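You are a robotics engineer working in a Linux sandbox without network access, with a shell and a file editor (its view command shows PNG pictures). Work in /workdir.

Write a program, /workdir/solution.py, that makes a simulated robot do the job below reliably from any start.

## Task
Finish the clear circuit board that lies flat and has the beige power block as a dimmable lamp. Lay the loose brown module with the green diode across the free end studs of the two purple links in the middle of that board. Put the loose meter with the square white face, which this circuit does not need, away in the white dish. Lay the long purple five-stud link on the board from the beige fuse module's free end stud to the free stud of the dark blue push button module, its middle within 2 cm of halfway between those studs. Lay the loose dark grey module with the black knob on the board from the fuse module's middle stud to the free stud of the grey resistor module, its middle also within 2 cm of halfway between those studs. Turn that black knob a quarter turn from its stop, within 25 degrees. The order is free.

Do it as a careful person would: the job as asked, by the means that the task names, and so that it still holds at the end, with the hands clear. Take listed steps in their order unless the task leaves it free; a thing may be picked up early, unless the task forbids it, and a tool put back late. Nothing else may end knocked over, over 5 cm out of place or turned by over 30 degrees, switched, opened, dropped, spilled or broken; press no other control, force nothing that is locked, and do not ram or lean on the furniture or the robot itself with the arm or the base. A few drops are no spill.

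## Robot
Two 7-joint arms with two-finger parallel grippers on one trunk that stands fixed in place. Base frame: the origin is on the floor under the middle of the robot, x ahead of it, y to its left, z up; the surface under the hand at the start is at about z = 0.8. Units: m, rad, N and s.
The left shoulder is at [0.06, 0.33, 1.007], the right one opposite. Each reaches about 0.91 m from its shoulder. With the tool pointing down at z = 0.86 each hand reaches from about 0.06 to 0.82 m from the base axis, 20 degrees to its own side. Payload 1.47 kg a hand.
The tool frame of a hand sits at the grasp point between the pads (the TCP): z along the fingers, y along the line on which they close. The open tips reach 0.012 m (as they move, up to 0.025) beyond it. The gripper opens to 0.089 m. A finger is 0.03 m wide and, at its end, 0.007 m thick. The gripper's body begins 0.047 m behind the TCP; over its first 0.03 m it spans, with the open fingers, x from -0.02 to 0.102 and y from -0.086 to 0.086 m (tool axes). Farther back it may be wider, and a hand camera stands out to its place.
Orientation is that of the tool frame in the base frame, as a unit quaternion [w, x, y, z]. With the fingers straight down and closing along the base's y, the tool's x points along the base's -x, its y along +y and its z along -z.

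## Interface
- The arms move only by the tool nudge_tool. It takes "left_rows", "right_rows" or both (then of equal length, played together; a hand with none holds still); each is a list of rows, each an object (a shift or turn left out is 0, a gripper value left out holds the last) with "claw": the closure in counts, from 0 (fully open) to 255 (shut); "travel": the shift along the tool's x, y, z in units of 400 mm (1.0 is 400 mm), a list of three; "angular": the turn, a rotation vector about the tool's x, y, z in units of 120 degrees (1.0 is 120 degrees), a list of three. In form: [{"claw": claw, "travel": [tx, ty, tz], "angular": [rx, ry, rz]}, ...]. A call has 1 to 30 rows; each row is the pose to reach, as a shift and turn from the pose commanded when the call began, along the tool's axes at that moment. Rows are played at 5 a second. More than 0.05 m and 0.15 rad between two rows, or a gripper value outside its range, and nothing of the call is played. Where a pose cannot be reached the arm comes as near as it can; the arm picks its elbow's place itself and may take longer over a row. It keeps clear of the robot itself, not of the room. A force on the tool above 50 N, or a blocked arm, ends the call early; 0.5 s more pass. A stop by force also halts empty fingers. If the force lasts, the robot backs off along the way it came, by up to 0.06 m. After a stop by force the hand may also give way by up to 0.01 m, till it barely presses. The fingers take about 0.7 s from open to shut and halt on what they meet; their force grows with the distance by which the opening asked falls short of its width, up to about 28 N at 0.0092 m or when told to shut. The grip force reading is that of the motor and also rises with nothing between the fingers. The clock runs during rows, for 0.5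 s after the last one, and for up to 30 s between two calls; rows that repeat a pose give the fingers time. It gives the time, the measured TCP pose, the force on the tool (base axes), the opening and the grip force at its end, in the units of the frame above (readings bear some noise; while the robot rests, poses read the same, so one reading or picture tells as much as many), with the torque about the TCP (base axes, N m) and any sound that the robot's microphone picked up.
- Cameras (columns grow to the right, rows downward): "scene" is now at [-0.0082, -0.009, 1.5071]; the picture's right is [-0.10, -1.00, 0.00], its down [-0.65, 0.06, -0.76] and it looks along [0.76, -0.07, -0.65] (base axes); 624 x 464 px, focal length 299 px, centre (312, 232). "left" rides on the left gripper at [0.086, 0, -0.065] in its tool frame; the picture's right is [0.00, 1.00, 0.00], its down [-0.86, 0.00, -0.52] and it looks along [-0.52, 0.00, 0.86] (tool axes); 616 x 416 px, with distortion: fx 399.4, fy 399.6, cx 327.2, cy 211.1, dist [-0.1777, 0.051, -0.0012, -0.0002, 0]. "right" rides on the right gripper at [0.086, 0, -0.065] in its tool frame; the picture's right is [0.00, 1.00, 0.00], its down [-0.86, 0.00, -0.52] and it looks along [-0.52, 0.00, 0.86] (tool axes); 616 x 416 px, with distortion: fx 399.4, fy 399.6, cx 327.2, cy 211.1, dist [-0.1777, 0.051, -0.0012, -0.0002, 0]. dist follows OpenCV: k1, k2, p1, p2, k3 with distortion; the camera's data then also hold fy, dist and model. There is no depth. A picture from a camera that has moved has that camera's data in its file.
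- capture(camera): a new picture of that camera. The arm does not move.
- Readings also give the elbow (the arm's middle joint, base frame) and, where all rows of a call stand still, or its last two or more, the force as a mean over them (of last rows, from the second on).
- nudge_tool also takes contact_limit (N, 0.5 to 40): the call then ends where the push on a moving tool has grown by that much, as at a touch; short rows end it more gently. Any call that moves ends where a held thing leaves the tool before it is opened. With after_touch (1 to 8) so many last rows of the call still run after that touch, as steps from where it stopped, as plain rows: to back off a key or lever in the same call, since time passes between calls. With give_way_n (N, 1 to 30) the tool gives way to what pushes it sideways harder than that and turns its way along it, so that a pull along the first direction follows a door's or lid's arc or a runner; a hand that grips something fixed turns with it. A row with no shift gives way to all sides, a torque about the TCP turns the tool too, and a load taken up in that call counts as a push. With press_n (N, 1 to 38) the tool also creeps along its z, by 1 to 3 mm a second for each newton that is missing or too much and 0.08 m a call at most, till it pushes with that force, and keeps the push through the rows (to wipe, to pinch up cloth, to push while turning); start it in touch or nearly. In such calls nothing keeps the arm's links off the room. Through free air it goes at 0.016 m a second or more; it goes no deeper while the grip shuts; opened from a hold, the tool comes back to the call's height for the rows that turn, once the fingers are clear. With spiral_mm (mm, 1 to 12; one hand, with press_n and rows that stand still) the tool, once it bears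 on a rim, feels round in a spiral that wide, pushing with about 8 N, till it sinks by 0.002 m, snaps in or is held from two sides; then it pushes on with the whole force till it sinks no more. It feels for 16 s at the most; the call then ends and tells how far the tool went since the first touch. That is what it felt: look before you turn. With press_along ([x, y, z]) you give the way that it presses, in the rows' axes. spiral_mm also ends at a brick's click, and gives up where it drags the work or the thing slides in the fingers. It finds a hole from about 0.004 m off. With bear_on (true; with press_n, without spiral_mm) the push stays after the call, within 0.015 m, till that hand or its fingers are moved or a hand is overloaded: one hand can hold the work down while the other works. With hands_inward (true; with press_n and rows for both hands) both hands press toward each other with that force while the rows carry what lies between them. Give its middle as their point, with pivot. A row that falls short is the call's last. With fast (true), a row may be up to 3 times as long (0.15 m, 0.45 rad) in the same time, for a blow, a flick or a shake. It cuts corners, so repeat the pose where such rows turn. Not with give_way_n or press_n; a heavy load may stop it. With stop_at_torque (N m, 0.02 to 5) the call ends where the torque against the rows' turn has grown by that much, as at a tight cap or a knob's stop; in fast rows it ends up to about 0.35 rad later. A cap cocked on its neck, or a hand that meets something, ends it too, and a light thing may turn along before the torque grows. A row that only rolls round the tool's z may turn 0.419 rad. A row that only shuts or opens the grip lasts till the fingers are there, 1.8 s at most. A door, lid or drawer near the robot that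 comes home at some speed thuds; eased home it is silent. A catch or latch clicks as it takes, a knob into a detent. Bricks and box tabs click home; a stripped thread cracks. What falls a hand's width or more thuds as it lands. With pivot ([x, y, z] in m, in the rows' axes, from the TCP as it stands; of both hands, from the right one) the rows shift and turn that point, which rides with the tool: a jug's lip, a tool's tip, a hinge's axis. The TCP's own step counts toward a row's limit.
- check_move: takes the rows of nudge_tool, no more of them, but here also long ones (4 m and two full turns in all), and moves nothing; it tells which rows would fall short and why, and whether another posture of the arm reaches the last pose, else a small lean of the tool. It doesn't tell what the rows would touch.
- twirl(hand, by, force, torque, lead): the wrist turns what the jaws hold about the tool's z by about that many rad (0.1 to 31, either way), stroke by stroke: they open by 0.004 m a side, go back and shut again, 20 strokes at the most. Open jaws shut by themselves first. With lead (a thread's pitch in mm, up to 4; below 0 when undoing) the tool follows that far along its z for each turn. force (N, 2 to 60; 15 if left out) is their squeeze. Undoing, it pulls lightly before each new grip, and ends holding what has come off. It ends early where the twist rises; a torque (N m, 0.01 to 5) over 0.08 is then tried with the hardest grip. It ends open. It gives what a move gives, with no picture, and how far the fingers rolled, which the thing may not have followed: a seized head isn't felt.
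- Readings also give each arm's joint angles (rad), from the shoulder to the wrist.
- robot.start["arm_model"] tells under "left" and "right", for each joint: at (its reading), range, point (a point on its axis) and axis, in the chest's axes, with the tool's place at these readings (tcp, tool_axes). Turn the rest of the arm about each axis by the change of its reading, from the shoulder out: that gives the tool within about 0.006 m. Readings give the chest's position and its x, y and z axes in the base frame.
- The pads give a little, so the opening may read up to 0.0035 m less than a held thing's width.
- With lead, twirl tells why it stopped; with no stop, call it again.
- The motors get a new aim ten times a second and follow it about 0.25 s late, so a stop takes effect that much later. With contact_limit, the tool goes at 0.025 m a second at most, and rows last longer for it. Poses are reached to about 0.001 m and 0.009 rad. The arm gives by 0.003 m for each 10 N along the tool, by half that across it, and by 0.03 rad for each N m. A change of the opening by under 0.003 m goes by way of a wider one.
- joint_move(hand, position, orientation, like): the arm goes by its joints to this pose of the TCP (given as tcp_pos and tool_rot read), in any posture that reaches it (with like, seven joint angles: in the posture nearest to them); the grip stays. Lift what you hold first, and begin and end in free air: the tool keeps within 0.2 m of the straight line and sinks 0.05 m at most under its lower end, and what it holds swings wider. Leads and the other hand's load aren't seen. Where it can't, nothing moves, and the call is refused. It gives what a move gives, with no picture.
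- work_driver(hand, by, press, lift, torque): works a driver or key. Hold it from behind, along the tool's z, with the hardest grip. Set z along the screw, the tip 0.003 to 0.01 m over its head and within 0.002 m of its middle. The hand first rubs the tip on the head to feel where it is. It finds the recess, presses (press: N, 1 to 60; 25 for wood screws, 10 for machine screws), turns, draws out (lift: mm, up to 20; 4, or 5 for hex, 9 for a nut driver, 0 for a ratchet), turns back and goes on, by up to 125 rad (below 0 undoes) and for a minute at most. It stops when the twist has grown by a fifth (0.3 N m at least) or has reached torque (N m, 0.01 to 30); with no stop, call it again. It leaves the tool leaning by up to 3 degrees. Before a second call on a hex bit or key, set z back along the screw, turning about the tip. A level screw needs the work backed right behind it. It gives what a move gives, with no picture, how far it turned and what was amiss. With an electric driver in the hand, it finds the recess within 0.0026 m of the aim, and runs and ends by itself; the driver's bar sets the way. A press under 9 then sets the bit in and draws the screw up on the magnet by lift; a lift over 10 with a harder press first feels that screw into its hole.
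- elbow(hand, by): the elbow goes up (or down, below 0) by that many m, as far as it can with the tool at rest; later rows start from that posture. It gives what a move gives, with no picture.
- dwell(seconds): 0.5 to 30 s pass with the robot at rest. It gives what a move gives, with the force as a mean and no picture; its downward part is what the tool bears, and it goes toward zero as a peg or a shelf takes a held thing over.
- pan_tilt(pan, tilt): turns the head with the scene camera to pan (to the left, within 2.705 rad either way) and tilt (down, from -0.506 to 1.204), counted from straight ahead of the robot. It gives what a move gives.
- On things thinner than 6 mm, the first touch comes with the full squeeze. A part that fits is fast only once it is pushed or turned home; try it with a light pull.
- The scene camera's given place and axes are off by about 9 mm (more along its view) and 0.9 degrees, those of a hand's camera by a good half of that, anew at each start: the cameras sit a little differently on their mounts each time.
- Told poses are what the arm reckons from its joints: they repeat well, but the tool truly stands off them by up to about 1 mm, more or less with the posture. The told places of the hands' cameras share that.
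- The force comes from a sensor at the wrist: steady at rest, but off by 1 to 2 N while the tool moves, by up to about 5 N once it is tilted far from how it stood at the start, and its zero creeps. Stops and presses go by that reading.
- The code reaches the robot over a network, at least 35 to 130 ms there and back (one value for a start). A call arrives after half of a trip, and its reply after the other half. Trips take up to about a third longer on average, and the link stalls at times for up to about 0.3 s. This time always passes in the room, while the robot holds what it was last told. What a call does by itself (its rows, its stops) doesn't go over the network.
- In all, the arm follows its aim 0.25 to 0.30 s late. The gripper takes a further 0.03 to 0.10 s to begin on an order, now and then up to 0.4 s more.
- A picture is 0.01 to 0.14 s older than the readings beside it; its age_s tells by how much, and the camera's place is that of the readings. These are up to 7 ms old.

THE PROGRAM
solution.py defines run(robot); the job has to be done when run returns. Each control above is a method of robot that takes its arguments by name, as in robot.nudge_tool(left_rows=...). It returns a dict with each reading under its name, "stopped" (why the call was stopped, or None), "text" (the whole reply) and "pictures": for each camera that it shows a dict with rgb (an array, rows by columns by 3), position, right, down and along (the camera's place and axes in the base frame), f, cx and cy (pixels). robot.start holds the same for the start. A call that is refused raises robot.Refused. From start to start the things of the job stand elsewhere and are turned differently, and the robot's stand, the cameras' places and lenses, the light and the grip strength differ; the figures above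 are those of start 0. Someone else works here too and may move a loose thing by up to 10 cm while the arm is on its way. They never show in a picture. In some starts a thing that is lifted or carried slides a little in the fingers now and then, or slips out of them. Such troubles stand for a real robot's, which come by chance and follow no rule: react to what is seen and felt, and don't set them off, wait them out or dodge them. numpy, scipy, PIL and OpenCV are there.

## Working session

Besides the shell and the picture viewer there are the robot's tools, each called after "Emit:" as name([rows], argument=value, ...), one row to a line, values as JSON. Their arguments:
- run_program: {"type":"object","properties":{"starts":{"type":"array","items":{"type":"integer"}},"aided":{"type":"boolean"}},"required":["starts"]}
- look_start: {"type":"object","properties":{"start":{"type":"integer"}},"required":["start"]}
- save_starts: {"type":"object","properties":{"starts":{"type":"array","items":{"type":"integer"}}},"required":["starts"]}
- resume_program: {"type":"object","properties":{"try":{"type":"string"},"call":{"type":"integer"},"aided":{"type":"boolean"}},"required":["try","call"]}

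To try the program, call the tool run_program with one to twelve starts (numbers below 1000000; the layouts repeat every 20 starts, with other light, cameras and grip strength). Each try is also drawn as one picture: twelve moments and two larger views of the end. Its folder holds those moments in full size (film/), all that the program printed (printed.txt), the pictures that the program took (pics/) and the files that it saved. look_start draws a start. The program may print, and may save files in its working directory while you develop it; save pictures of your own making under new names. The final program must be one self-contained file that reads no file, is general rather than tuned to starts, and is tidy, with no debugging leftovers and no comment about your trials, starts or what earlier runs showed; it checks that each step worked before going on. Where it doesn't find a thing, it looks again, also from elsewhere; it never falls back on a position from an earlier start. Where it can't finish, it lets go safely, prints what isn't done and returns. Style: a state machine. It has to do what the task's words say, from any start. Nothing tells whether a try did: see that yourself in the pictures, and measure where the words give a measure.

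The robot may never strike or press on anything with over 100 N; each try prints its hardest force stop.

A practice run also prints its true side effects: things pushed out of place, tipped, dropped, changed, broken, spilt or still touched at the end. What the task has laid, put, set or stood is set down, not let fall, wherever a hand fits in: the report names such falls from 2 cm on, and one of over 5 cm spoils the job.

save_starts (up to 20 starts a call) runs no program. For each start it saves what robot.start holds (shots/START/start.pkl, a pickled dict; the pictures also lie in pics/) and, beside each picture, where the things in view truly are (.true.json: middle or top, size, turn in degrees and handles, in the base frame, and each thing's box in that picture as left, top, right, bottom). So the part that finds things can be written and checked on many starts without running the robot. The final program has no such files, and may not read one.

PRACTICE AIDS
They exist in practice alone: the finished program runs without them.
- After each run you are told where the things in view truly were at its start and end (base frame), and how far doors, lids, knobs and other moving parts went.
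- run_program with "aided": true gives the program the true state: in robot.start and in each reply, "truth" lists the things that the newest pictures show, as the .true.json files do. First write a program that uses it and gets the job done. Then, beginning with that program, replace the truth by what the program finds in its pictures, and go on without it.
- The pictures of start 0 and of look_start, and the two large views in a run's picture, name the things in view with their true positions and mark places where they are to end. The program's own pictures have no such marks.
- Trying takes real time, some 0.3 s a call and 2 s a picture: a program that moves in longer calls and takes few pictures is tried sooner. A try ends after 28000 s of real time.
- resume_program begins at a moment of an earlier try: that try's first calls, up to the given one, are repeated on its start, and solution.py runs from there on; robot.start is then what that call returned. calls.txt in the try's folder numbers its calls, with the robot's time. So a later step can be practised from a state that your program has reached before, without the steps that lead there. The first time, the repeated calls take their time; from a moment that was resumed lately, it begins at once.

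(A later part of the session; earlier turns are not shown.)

Emit:
run_program(starts=[306382,584078,80065,359576,441072,5360,418124,220573,677364,440767,880986,466095])

```text
start 306382: the program ran to its end; ended at 310 s after 196 calls; force stops 0; side effects: none; picture: runs/034_start306382/film.png
truly, at the start (base frame, m): green diode module middle [0.562, 0.118, 0.805], turned -115.0 degrees; middle diode gap top [0.606, -0.051, 0.818], turned -90.0 degrees; meter module middle [0.692, -0.204, 0.809], turned -90.0 degrees; weighing dish top [0.301, -0.134, 0.802], turned -115.0 degrees; five-stud link middle [0.63, -0.226, 0.805], turned -90.0 degrees; flat circuit board middle [0.648, -0.051, 0.804], turned -90.0 degrees; speed control module middle [0.42, -0.11, 0.806], turned 0.0 degrees; speed knob middle [0.42, -0.11, 0.821], turned to 0.0 degrees (shut 0.0, open 180.0); weighing dish middle [0.301, -0.134, 0.807], turned -115.0 degrees; fuse module middle [0.522, -0.079, 0.809], turned -90.0 degrees; power plug middle [0.557, 0.03, 0.839], turned -90.0 degrees; slide switch middle [0.522, -0.02, 0.825], slid to 0.0 (shut 0.0, open 0.006); slide switch module middle [0.522, -0.023, 0.816], turned -90.0 degrees; power block middle [0.551, 0.019, 0.817], turned -90.0 degrees; clear spacer middle [0.578, -0.051, 0.809], turned -90.0 degrees; resistor module middle [0.606, -0.079, 0.81], turned 180.0 degrees
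truly, at the end (base frame, m): green diode module middle [0.607, -0.051, 0.826], turned 0.0 degrees; middle diode gap top [0.606, -0.051, 0.818], turned -90.0 degrees; meter module middle [0.301, -0.134, 0.813], turned 65.0 degrees; weighing dish top [0.301, -0.134, 0.802], turned -115.0 degrees; five-stud link middle [0.58, -0.107, 0.818], turned 180.0 degrees; flat circuit board middle [0.648, -0.051, 0.804], turned -90.0 degrees; speed control module middle [0.551, -0.079, 0.819], turned 1.0 degrees; speed knob middle [0.551, -0.079, 0.834], turned to 89.9 degrees (shut 0.0, open 180.0); weighing dish middle [0.301, -0.134, 0.807], turned -115.0 degrees
truly, parts that move: speed knob turns from 0 (shut) to 180 (open) degrees: 0 at the start, 0 to 89.9 on the way, 89.9 at the end; slide switch slides from 0 (shut) to 6 (open) mm: 0 at the start, 0 to 0 on the way, 0 at the end; push button slides from 0 (shut) to 2 (open) mm: -0 at the start, -0 to -0 on the way, -0 at the end; supply switch turns from -12 (shut) to 12 (open) degrees: -12 at the start, -12 to -12 on the way, -12 at the end; meter needle turns from 0 (shut) to 95 (open) degrees: 0 at the start, 0 to 0.1 on the way, 0.1 at the end
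All parts are in place and the knob is set.

start 584078: the program ran to its end; ended at 315 s after 211 calls; force stops 0; side effects: none; picture: runs/034_start584078/film.png
truly, at the start (base frame, m): green diode module middle [0.567, 0.121, 0.805], turned 16.0 degrees; middle diode gap top [0.606, -0.051, 0.818], turned -90.0 degrees; meter module middle [0.692, -0.204, 0.809], turned -90.0 degrees; weighing dish top [0.432, -0.464, 0.802], turned 80.0 degrees; five-stud link middle [0.638, -0.271, 0.805], turned -90.0 degrees; flat circuit board middle [0.648, -0.051, 0.804], turned -90.0 degrees; speed control module middle [0.42, -0.11, 0.806], turned 0.0 degrees; speed knob middle [0.42, -0.11, 0.821], turned to 0.0 degrees (shut 0.0, open 180.0); power plug middle [0.557, 0.03, 0.839], turned -90.0 degrees; slide switch middle [0.522, -0.02, 0.825], slid to 0.0 (shut 0.0, open 0.006); slide switch module middle [0.522, -0.023, 0.816], turned -90.0 degrees; power block middle [0.551, 0.019, 0.817], turned -90.0 degrees; weighing dish middle [0.432, -0.464, 0.807], turned 80.0 degrees; three-stud link middle [0.578, -0.023, 0.816], turned -90.0 degrees; fuse module middle [0.522, -0.079, 0.809], turned -90.0 degrees; two-stud link middle [0.592, -0.023, 0.809], turned 0.0 degrees
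truly, at the end (base frame, m): green diode module middle [0.607, -0.051, 0.826], turned 1.0 degrees; middle diode gap top [0.606, -0.051, 0.818], turned -90.0 degrees; meter module middle [0.432, -0.463, 0.813], turned -100.0 degrees; weighing dish top [0.432, -0.464, 0.802], turned 80.0 degrees; five-stud link middle [0.579, -0.107, 0.818], turned -180.0 degrees; flat circuit board middle [0.648, -0.051, 0.804], turned -90.0 degrees; speed control module middle [0.55, -0.079, 0.819], turned 0.0 degrees; speed knob middle [0.55, -0.08, 0.834], turned to 89.3 degrees (shut 0.0, open 180.0)
truly, parts that move: speed knob turns from 0 (shut) to 180 (open) degrees: 0 at the start, 0 to 89.3 on the way, 89.3 at the end; slide switch slides from 0 (shut) to 6 (open) mm: 0 at the start, 0 to 0 on the way, 0 at the end; push button slides from 0 (shut) to 2 (open) mm: -0 at the start, -0 to -0 on the way, -0 at the end; meter needle turns from 0 (shut) to 95 (open) degrees: 0 at the start, 0 to 0.1 on the way, 0 at the end
All parts are in place and the knob is set.

start 80065: the program ran to its end; ended at 333 s after 214 calls; force stops 0; side effects: none; picture: runs/034_start80065/film.png
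truly, at the start (base frame, m): green diode module middle [0.563, 0.169, 0.805], turned 31.0 degrees; middle diode gap top [0.606, -0.001, 0.818], turned -90.0 degrees; meter module middle [0.692, -0.154, 0.809], turned -90.0 degrees; weighing dish top [0.42, -0.36, 0.802], turned 34.0 degrees; five-stud link middle [0.614, -0.203, 0.805], turned -90.0 degrees; flat circuit board middle [0.648, -0.001, 0.804], turned -90.0 degrees; speed control module middle [0.42, -0.06, 0.806], turned 0.0 degrees; speed knob middle [0.42, -0.06, 0.821], turned to 0.0 degrees (shut 0.0, open 180.0); power plug middle [0.557, 0.08, 0.839], turned -90.0 degrees; slide switch middle [0.523, 0.03, 0.825], slid to 0.0 (shut 0.0, open 0.006); slide switch module middle [0.523, 0.027, 0.816], turned -90.0 degrees; power block middle [0.551, 0.069, 0.817], turned -90.0 degrees; fuse module middle [0.522, -0.029, 0.809], turned -90.0 degrees; three-stud link middle [0.579, 0.027, 0.816], turned -90.0 degrees; two-stud link middle [0.593, 0.027, 0.809], turned 0.0 degrees; clear spacer middle [0.578, -0.001, 0.809], turned -90.0 degrees
truly, at the end (base frame, m): green diode module middle [0.607, 0.0, 0.826], turned 0.0 degrees; middle diode gap top [0.607, 0.0, 0.818], turned -90.0 degrees; meter module middle [0.421, -0.359, 0.813], turned -146.0 degrees; weighing dish top [0.42, -0.36, 0.802], turned 34.0 degrees; five-stud link middle [0.578, -0.055, 0.818], turned 0.0 degrees; flat circuit board middle [0.649, 0.0, 0.804], turned -90.0 degrees; speed control module middle [0.551, -0.027, 0.819], turned 0.0 degrees; speed knob middle [0.551, -0.028, 0.834], turned to 91.3 degrees (shut 0.0, open 180.0); weighing dish middle [0.42, -0.36, 0.807], turned 34.0 degrees
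truly, parts that move: speed knob turns from 0 (shut) to 180 (open) degrees: 0 at the start, 0 to 91.3 on the way, 91.3 at the end; slide switch slides from 0 (shut) to 6 (open) mm: 0 at the start, 0 to 0 on the way, 0 at the end; push button slides from 0 (shut) to 2 (open) mm: -0 at the start, -0 to -0 on the way, -0 at the end; meter needle turns from 0 (shut) to 95 (open) degrees: 0 at the start, 0 to 0.1 on the way, 0 at the end
All parts are in place and the knob is set.

start 359576: the program ran to its end; ended at 315 s after 208 calls; force stops 0; side effects: none; picture: runs/034_start359576/film.png
truly, at the start (base frame, m): green diode module middle [0.567, 0.184, 0.805], turned 176.0 degrees; middle diode gap top [0.606, -0.001, 0.818], turned -90.0 degrees; meter module middle [0.692, -0.154, 0.809], turned -90.0 degrees; weighing dish top [0.313, -0.068, 0.802], turned -85.0 degrees; five-stud link middle [0.63, -0.22, 0.805], turned -90.0 degrees; flat circuit board middle [0.648, -0.001, 0.804], turned -90.0 degrees; speed control module middle [0.42, -0.06, 0.806], turned 0.0 degrees; speed knob middle [0.42, -0.06, 0.821], turned to 0.0 degrees (shut 0.0, open 180.0); weighing dish middle [0.313, -0.068, 0.807], turned -85.0 degrees; reed switch module middle [0.551, 0.772, 0.817], turned -90.0 degrees; three-stud link middle [0.607, 0.772, 0.816], turned -90.0 degrees; fuse module middle [0.522, -0.029, 0.809], turned -90.0 degrees; battery block middle [0.579, 0.814, 0.816], turned -90.0 degrees; slide switch middle [0.523, 0.03, 0.825], slid to 0.0 (shut 0.0, open 0.006); slide switch module middle [0.523, 0.027, 0.816], turned -90.0 degrees; three-stud link middle [0.579, 0.856, 0.816], turned 0.0 degrees
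truly, at the end (base frame, m): green diode module middle [0.606, -0.002, 0.826], turned 0.0 degrees; middle diode gap top [0.606, -0.001, 0.818], turned -90.0 degrees; meter module middle [0.313, -0.067, 0.813], turned -85.0 degrees; weighing dish top [0.313, -0.068, 0.802], turned -85.0 degrees; five-stud link middle [0.579, -0.057, 0.818], turned 180.0 degrees; flat circuit board middle [0.648, -0.001, 0.804], turned -90.0 degrees; speed control module middle [0.551, -0.029, 0.819], turned 180.0 degrees; speed knob middle [0.551, -0.027, 0.834], turned to 88.4 degrees (shut 0.0, open 180.0); meter needle middle [0.308, -0.062, 0.821], turned to 0.0 degrees (shut 0.0, open 95.0); weighing dish middle [0.313, -0.068, 0.807], turned -85.0 degrees
truly, parts that move: speed knob turns from 0 (shut) to 180 (open) degrees: 0 at the start, 0 to 88.4 on the way, 88.4 at the end; slide switch slides from 0 (shut) to 6 (open) mm: 0 at the start, 0 to 0 on the way, 0 at the end; supply switch turns from -12 (shut) to 12 (open) degrees: -12 at the start, -12 to -12 on the way, -12 at the end; push button slides from 0 (shut) to 2 (open) mm: -0 at the start, -0 to -0 on the way, -0 at the end; meter needle turns from 0 (shut) to 95 (open) degrees: 0 at the start, 0 to 0 on the way, 0 at the end
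All parts are in place and the knob is set.

start 441072: the program ran to its end; ended at 292 s after 189 calls; force stops 0; side effects: none; picture: runs/034_start441072/film.png
truly, at the start (base frame, m): green diode module middle [0.591, 0.084, 0.805], turned -59.0 degrees; middle diode gap top [0.656, -0.101, 0.818], turned -90.0 degrees; meter module middle [0.742, -0.254, 0.809], turned -90.0 degrees; weighing dish top [0.462, -0.409, 0.802], turned 88.0 degrees; five-stud link middle [0.675, -0.29, 0.805], turned -90.0 degrees; flat circuit board middle [0.698, -0.101, 0.804], turned -90.0 degrees; speed control module middle [0.47, -0.16, 0.806], turned 0.0 degrees; speed knob middle [0.47, -0.16, 0.821], turned to 0.0 degrees (shut 0.0, open 180.0); power plug middle [0.606, -0.02, 0.839], turned -90.0 degrees; slide switch middle [0.572, -0.07, 0.825], slid to 0.0 (shut 0.0, open 0.006); weighing dish middle [0.462, -0.409, 0.807], turned 88.0 degrees; slide switch module middle [0.572, -0.073, 0.816], turned -90.0 degrees; power block middle [0.6, -0.031, 0.817], turned -90.0 degrees; fuse module middle [0.572, -0.129, 0.809], turned -90.0 degrees; three-stud link middle [0.628, -0.073, 0.816], turned -90.0 degrees; clear spacer middle [0.628, -0.101, 0.809], turned -90.0 degrees
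truly, at the end (base frame, m): green diode module middle [0.657, -0.101, 0.826], turned 0.0 degrees; middle diode gap top [0.656, -0.101, 0.818], turned -90.0 degrees; meter module middle [0.462, -0.408, 0.813], turned -92.0 degrees; weighing dish top [0.462, -0.409, 0.802], turned 88.0 degrees; five-stud link middle [0.629, -0.158, 0.818], turned 180.0 degrees; flat circuit board middle [0.698, -0.101, 0.804], turned -90.0 degrees; speed control module middle [0.601, -0.129, 0.819], turned 0.0 degrees; speed knob middle [0.601, -0.128, 0.834], turned to 89.8 degrees (shut 0.0, open 180.0)
truly, parts that move: speed knob turns from 0 (shut) to 180 (open) degrees: 0 at the start, 0 to 89.8 on the way, 89.8 at the end; slide switch slides from 0 (shut) to 6 (open) mm: 0 at the start, 0 to 0 on the way, 0 at the end; push button slides from 0 (shut) to 2 (open) mm: -0 at the start, -0 to -0 on the way, -0 at the end; meter needle turns from 0 (shut) to 95 (open) degrees: 0 at the start, 0 to 0 on the way, 0 at the end
All parts are in place and the knob is set.

start 5360: the program ran to its end; ended at 314 s after 202 calls; force stops 0; side effects: none; picture: runs/034_start5360/film.png
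truly, at the start (base frame, m): green diode module middle [0.619, 0.104, 0.805], turned 102.0 degrees; middle diode gap top [0.656, -0.051, 0.818], turned -90.0 degrees; meter module middle [0.742, -0.204, 0.809], turned -90.0 degrees; weighing dish top [0.497, -0.31, 0.802], turned 141.0 degrees; five-stud link middle [0.668, -0.284, 0.805], turned -90.0 degrees; flat circuit board middle [0.698, -0.051, 0.804], turned -90.0 degrees; speed control module middle [0.47, -0.11, 0.806], turned 0.0 degrees; speed knob middle [0.47, -0.11, 0.821], turned to 0.0 degrees (shut 0.0, open 180.0); power plug middle [0.606, 0.03, 0.839], turned -90.0 degrees; weighing dish middle [0.497, -0.31, 0.807], turned 141.0 degrees; slide switch middle [0.572, -0.02, 0.825], slid to 0.0 (shut 0.0, open 0.006); slide switch module middle [0.572, -0.023, 0.816], turned -90.0 degrees; power block middle [0.6, 0.019, 0.817], turned -90.0 degrees
truly, at the end (base frame, m): green diode module middle [0.657, -0.051, 0.826], turned 0.0 degrees; middle diode gap top [0.656, -0.051, 0.818], turned -90.0 degrees; meter module middle [0.496, -0.309, 0.813], turned -38.0 degrees; weighing dish top [0.497, -0.31, 0.802], turned 141.0 degrees; five-stud link middle [0.629, -0.107, 0.818], turned -180.0 degrees; flat circuit board middle [0.698, -0.051, 0.804], turned -90.0 degrees; speed control module middle [0.601, -0.079, 0.819], turned 0.0 degrees; speed knob middle [0.601, -0.081, 0.834], turned to 90.6 degrees (shut 0.0, open 180.0)
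truly, parts that move: speed knob turns from 0 (shut) to 180 (open) degrees: 0 at the start, 0 to 90.6 on the way, 90.6 at the end; slide switch slides from 0 (shut) to 6 (open) mm: 0 at the start, 0 to 0 on the way, 0 at the end; push button slides from 0 (shut) to 2 (open) mm: -0 at the start, -0 to -0 on the way, -0 at the end; meter needle turns from 0 (shut) to 95 (open) degrees: 0 at the start, 0 to 0 on the way, 0 at the end
All parts are in place and the knob is set.

start 418124: the program ran to its end; ended at 371 s after 243 calls; force stops 0; side effects: none; picture: runs/034_start418124/film.png
truly, at the start (base frame, m): green diode module middle [0.7, 0.15, 0.805], turned 0.0 degrees; middle diode gap top [0.756, -0.051, 0.818], turned -90.0 degrees; meter module middle [0.842, -0.204, 0.809], turned -90.0 degrees; weighing dish top [0.468, -0.444, 0.802], turned 3.0 degrees; five-stud link middle [0.798, -0.249, 0.805], turned -90.0 degrees; flat circuit board middle [0.798, -0.051, 0.804], turned -90.0 degrees; speed control module middle [0.57, -0.11, 0.806], turned 0.0 degrees; speed knob middle [0.57, -0.11, 0.821], turned to 0.0 degrees (shut 0.0, open 180.0); weighing dish middle [0.468, -0.444, 0.807], turned 3.0 degrees; reed switch module middle [0.701, 0.722, 0.817], turned -90.0 degrees
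truly, at the end (base frame, m): green diode module middle [0.756, -0.05, 0.826], turned 0.0 degrees; middle diode gap top [0.757, -0.05, 0.818], turned -90.0 degrees; meter module middle [0.468, -0.443, 0.813], turned -176.0 degrees; weighing dish top [0.468, -0.444, 0.802], turned 3.0 degrees; five-stud link middle [0.729, -0.106, 0.818], turned 0.0 degrees; flat circuit board middle [0.799, -0.05, 0.804], turned -90.0 degrees; speed control module middle [0.7, -0.078, 0.819], turned 0.0 degrees; speed knob middle [0.7, -0.076, 0.834], turned to 90.9 degrees (shut 0.0, open 180.0)
truly, parts that move: speed knob turns from 0 (shut) to 180 (open) degrees: 0 at the start, 0 to 90.9 on the way, 90.9 at the end; slide switch slides from 0 (shut) to 6 (open) mm: 0 at the start, 0 to 0 on the way, 0 at the end; supply switch turns from -12 (shut) to 12 (open) degrees: -12 at the start, -12 to -12 on the way, -12 at the end; push button slides from 0 (shut) to 2 (open) mm: -0 at the start, -0 to -0 on the way, -0 at the end; meter needle turns from 0 (shut) to 95 (open) degrees: 0 at the start, 0 to 0.1 on the way, 0.1 at the end
All parts are in place and the knob is set.

start 220573: the program ran to its end; ended at 318 s after 212 calls; force stops 0; side effects: none; picture: runs/034_start220573/film.png
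truly, at the start (base frame, m): green diode module middle [0.52, 0.142, 0.805], turned 94.0 degrees; middle diode gap top [0.556, -0.051, 0.818], turned -90.0 degrees; meter module middle [0.642, -0.204, 0.809], turned -90.0 degrees; weighing dish top [0.296, -0.238, 0.802], turned -127.0 degrees; five-stud link middle [0.562, -0.234, 0.805], turned -90.0 degrees; flat circuit board middle [0.598, -0.051, 0.804], turned -90.0 degrees; speed control module middle [0.37, -0.11, 0.806], turned 0.0 degrees; speed knob middle [0.37, -0.11, 0.821], turned to 0.0 degrees (shut 0.0, open 180.0); weighing dish middle [0.296, -0.238, 0.807], turned -127.0 degrees; power plug middle [0.507, 0.03, 0.839], turned -90.0 degrees; slide switch middle [0.472, -0.02, 0.825], slid to 0.0 (shut 0.0, open 0.006); slide switch module middle [0.472, -0.023, 0.816], turned -90.0 degrees; power block middle [0.501, 0.019, 0.817], turned -90.0 degrees; fuse module middle [0.472, -0.079, 0.809], turned -90.0 degrees; three-stud link middle [0.528, -0.023, 0.816], turned -90.0 degrees; clear spacer middle [0.528, -0.051, 0.809], turned -90.0 degrees
truly, at the end (base frame, m): green diode module middle [0.557, -0.049, 0.826], turned 0.0 degrees; middle diode gap top [0.557, -0.049, 0.818], turned -90.0 degrees; meter module middle [0.297, -0.238, 0.813], turned -127.0 degrees; weighing dish top [0.296, -0.238, 0.802], turned -127.0 degrees; five-stud link middle [0.529, -0.105, 0.818], turned 180.0 degrees; flat circuit board middle [0.599, -0.05, 0.804], turned -90.0 degrees; speed control module middle [0.501, -0.076, 0.819], turned 180.0 degrees; speed knob middle [0.501, -0.075, 0.834], turned to 88.9 degrees (shut 0.0, open 180.0); weighing dish middle [0.296, -0.238, 0.807], turned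 -127.0 degrees
truly, parts that move: speed knob turns from 0 (shut) to 180 (open) degrees: 0 at the start, 0 to 88.9 on the way, 88.9 at the end; slide switch slides from 0 (shut) to 6 (open) mm: 0 at the start, 0 to 0 on the way, 0 at the end; push button slides from 0 (shut) to 2 (open) mm: -0 at the start, -0 to -0 on the way, -0 at the end; meter needle turns from 0 (shut) to 95 (open) degrees: 0 at the start, 0 to 0.1 on the way, 0 at the end
All parts are in place and the knob is set.

start 677364: the program ran to its end; ended at 362 s after 234 calls; force stops 0; side effects: none; picture: runs/034_start677364/film.png
truly, at the start (base frame, m): green diode module middle [0.7, 0.15, 0.805], turned 0.0 degrees; middle diode gap top [0.756, -0.051, 0.818], turned -90.0 degrees; meter module middle [0.842, -0.204, 0.809], turned -90.0 degrees; weighing dish top [0.468, -0.444, 0.802], turned 3.0 degrees; five-stud link middle [0.798, -0.249, 0.805], turned -90.0 degrees; flat circuit board middle [0.798, -0.051, 0.804], turned -90.0 degrees; speed control module middle [0.57, -0.11, 0.806], turned 0.0 degrees; speed knob middle [0.57, -0.11, 0.821], turned to 0.0 degrees (shut 0.0, open 180.0); weighing dish middle [0.468, -0.444, 0.807], turned 3.0 degrees; fuse module middle [0.672, -0.079, 0.809], turned -90.0 degrees; slide switch module middle [0.672, -0.023, 0.816], turned -90.0 degrees
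truly, at the end (base frame, m): green diode module middle [0.757, -0.051, 0.826], turned 0.0 degrees; middle diode gap top [0.756, -0.051, 0.818], turned -90.0 degrees; meter module middle [0.468, -0.443, 0.813], turned -176.0 degrees; weighing dish top [0.468, -0.444, 0.802], turned 3.0 degrees; five-stud link middle [0.729, -0.107, 0.818], turned 0.0 degrees; flat circuit board middle [0.798, -0.051, 0.804], turned -90.0 degrees; speed control module middle [0.7, -0.079, 0.819], turned 180.0 degrees; speed knob middle [0.7, -0.081, 0.834], turned to 90.7 degrees (shut 0.0, open 180.0)
truly, parts that move: speed knob turns from 0 (shut) to 180 (open) degrees: 0 at the start, 0 to 90.9 on the way, 90.7 at the end; supply switch turns from -12 (shut) to 12 (open) degrees: -12 at the start, -12 to -12 on the way, -12 at the end; slide switch slides from 0 (shut) to 6 (open) mm: 0 at the start, 0 to 0 on the way, 0 at the end; push button slides from 0 (shut) to 2 (open) mm: -0 at the start, -0 to -0 on the way, -0 at the end; meter needle turns from 0 (shut) to 95 (open) degrees: 0 at the start, 0 to 0.1 on the way, 0.1 at the end
All parts are in place and the knob is set.

start 440767: the program ran to its end; ended at 341 s after 218 calls; force stops 0; side effects: none; picture: runs/034_start440767/film.png
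truly, at the start (base frame, m): green diode module middle [0.698, 0.066, 0.805], turned 92.0 degrees; middle diode gap top [0.756, -0.101, 0.818], turned -90.0 degrees; meter module middle [0.842, -0.254, 0.809], turned -90.0 degrees; weighing dish top [0.538, -0.296, 0.802], turned 164.0 degrees; five-stud link middle [0.78, -0.32, 0.805], turned -90.0 degrees; flat circuit board middle [0.798, -0.101, 0.804], turned -90.0 degrees; speed control module middle [0.57, -0.16, 0.806], turned 0.0 degrees; speed knob middle [0.57, -0.16, 0.821], turned to 0.0 degrees (shut 0.0, open 180.0); power plug middle [0.706, -0.02, 0.839], turned -90.0 degrees; slide switch middle [0.672, -0.07, 0.825], slid to 0.0 (shut 0.0, open 0.006); weighing dish middle [0.538, -0.296, 0.807], turned 164.0 degrees; slide switch module middle [0.672, -0.073, 0.816], turned -90.0 degrees; power block middle [0.7, -0.031, 0.817], turned -90.0 degrees
truly, at the end (base frame, m): green diode module middle [0.756, -0.1, 0.826], turned 0.0 degrees; middle diode gap top [0.756, -0.101, 0.818], turned -90.0 degrees; meter module middle [0.539, -0.296, 0.813], turned 163.0 degrees; weighing dish top [0.538, -0.296, 0.802], turned 164.0 degrees; five-stud link middle [0.729, -0.158, 0.818], turned 0.0 degrees; flat circuit board middle [0.798, -0.101, 0.804], turned -90.0 degrees; speed control module middle [0.7, -0.129, 0.819], turned 0.0 degrees
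truly, parts that move: speed knob turns from 0 (shut) to 180 (open) degrees: 0 at the start, 0 to 89.2 on the way, 89.2 at the end; slide switch slides from 0 (shut) to 6 (open) mm: 0 at the start, 0 to 0 on the way, 0 at the end; supply switch turns from -12 (shut) to 12 (open) degrees: -12 at the start, -12 to -12 on the way, -12 at the end; push button slides from 0 (shut) to 2 (open) mm: -0 at the start, -0 to -0 on the way, -0 at the end; meter needle turns from 0 (shut) to 95 (open) degrees: 0 at the start, 0 to 0.1 on the way, 0 at the end
CARRY: the link can't be set down there with this grip
All parts are in place and the knob is set.

start 880986: the program ran to its end; ended at 327 s after 217 calls; force stops 0; side effects: none; picture: runs/034_start880986/film.png
truly, at the start (base frame, m): green diode module middle [0.667, 0.226, 0.805], turned 103.0 degrees; middle diode gap top [0.707, 0.049, 0.818], turned -90.0 degrees; meter module middle [0.792, -0.104, 0.809], turned -90.0 degrees; weighing dish top [0.579, -0.364, 0.802], turned 48.0 degrees; five-stud link middle [0.72, -0.178, 0.805], turned -90.0 degrees; flat circuit board middle [0.749, 0.049, 0.804], turned -90.0 degrees; speed control module middle [0.52, -0.01, 0.806], turned 0.0 degrees; speed knob middle [0.52, -0.01, 0.821], turned to 0.0 degrees (shut 0.0, open 180.0); slide switch middle [0.623, 0.08, 0.825], slid to 0.0 (shut 0.0, open 0.006); slide switch module middle [0.623, 0.077, 0.816], turned -90.0 degrees; power plug middle [0.657, 0.13, 0.839], turned -90.0 degrees
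truly, at the end (base frame, m): green diode module middle [0.707, 0.049, 0.826], turned 0.0 degrees; middle diode gap top [0.706, 0.049, 0.818], turned -90.0 degrees; meter module middle [0.578, -0.365, 0.813], turned -131.0 degrees; weighing dish top [0.579, -0.364, 0.802], turned 48.0 degrees; five-stud link middle [0.678, -0.007, 0.818], turned 0.0 degrees; flat circuit board middle [0.748, 0.049, 0.804], turned -90.0 degrees; speed control module middle [0.65, 0.021, 0.819], turned 0.0 degrees; speed knob middle [0.65, 0.019, 0.834], turned to 88.6 degrees (shut 0.0, open 180.0)
truly, parts that move: speed knob turns from 0 (shut) to 180 (open) degrees: 0 at the start, 0 to 88.6 on the way, 88.6 at the end; slide switch slides from 0 (shut) to 6 (open) mm: 0 at the start, 0 to 0 on the way, 0 at the end; supply switch turns from -12 (shut) to 12 (open) degrees: -12 at the start, -12 to -12 on the way, -12 at the end; push button slides from 0 (shut) to 2 (open) mm: -0 at the start, -0 to -0 on the way, -0 at the end; meter needle turns from 0 (shut) to 95 (open) degrees: 0 at the start, 0 to 0.2 on the way, 0.1 at the end
All parts are in place and the knob is set.

start 466095: the program ran to its end; ended at 316 s after 212 calls; force stops 0; side effects: none; picture: runs/034_start466095/film.png
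truly, at the start (base frame, m): green diode module middle [0.646, 0.217, 0.805], turned 95.0 degrees; middle diode gap top [0.706, 0.049, 0.818], turned -90.0 degrees; meter module middle [0.792, -0.104, 0.809], turned -90.0 degrees; weighing dish top [0.521, -0.323, 0.802], turned -25.0 degrees; five-stud link middle [0.719, -0.178, 0.805], turned -90.0 degrees; flat circuit board middle [0.748, 0.049, 0.804], turned -90.0 degrees; speed control module middle [0.52, -0.01, 0.806], turned 0.0 degrees; speed knob middle [0.52, -0.01, 0.821], turned to 0.0 degrees (shut 0.0, open 180.0); weighing dish middle [0.521, -0.323, 0.807], turned -25.0 degrees
truly, at the end (base frame, m): green diode module middle [0.708, 0.051, 0.826], turned 0.0 degrees; middle diode gap top [0.707, 0.051, 0.818], turned -90.0 degrees; meter module middle [0.521, -0.323, 0.813], turned 156.0 degrees; weighing dish top [0.521, -0.323, 0.802], turned -25.0 degrees; five-stud link middle [0.678, -0.005, 0.818], turned -1.0 degrees; flat circuit board middle [0.749, 0.051, 0.804], turned -90.0 degrees; speed control module middle [0.651, 0.024, 0.819], turned 0.0 degrees; speed knob middle [0.651, 0.024, 0.834], turned to 87.5 degrees (shut 0.0, open 180.0)
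truly, parts that move: speed knob turns from 0 (shut) to 180 (open) degrees: 0 at the start, 0 to 87.5 on the way, 87.5 at the end; supply switch turns from -12 (shut) to 12 (open) degrees: -12 at the start, -12 to -12 on the way, -12 at the end; slide switch slides from 0 (shut) to 6 (open) mm: 0 at the start, 0 to 0 on the way, 0 at the end; push button slides from 0 (shut) to 2 (open) mm: -0 at the start, -0 to -0 on the way, -0 at the end; meter needle turns from 0 (shut) to 95 (open) degrees: 0 at the start, 0 to 0.2 on the way, 0.1 at the end
All parts are in place and the knob is set.
```

```bash
cd /workdir && md5sum solution.py dev/final_candidate.py && python3 - <<'E'
import glob
from PIL import Image
runs=['034_start466095','034_start220573','033_start940861','033_start876087']
W=Image.new('RGB',(4*462,2*312))
for k,r in enumerate(runs):
    f=[x for x in sorted(glob.glob(f'runs/{r}/pics/*.png')) if 'scene' not in x]
    for j,x in enumerate((f[-3],f[-1])): W.paste(Image.open(x).resize((462,312),Image.LANCZOS),(k*462,j*312))
W.save('dev/end_check.png')
E
```

```text
7244e23dca9444fed24f51eab4900671  solution.py
7244e23dca9444fed24f51eab4900671  dev/final_candidate.py
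```

View /workdir/dev/end_check.png

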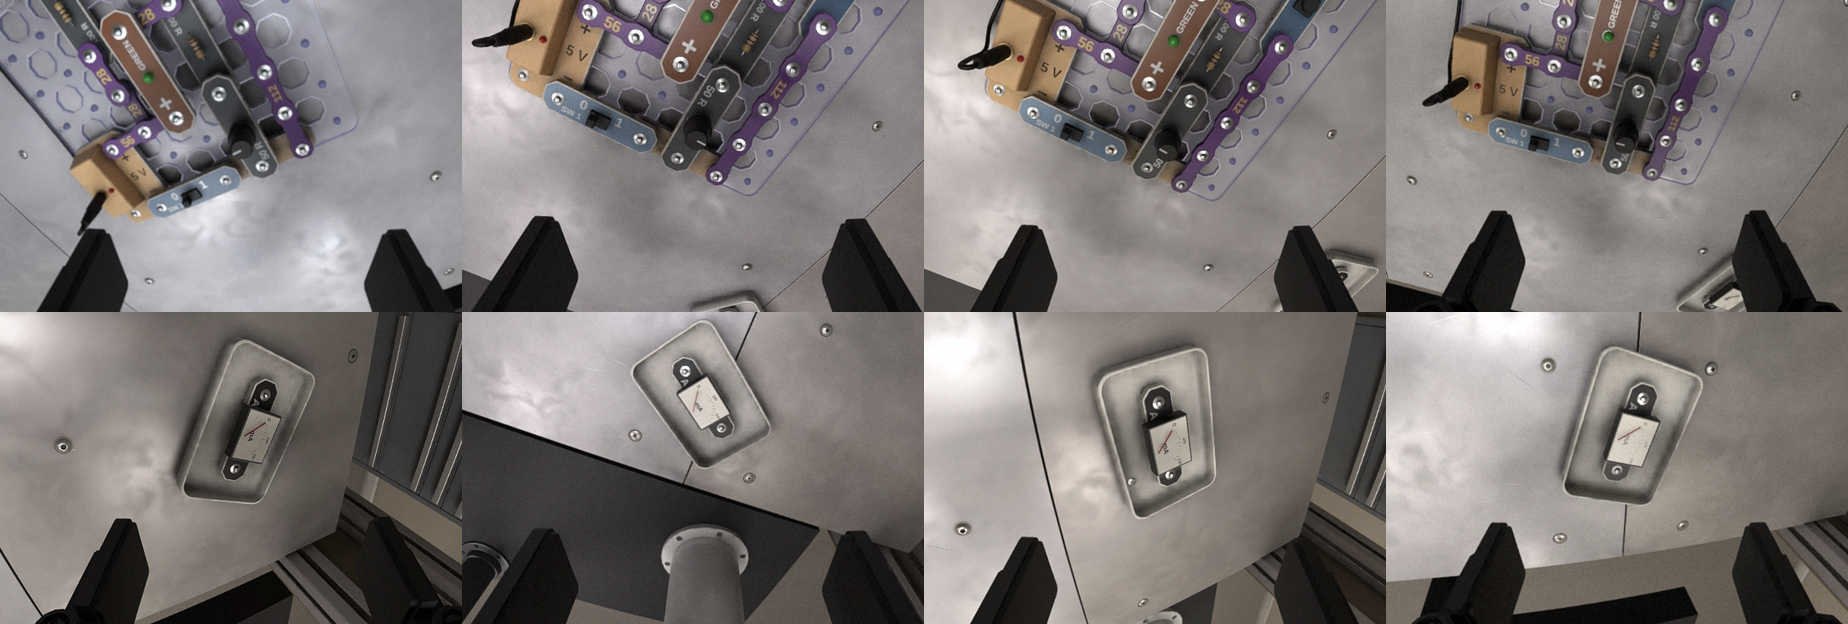

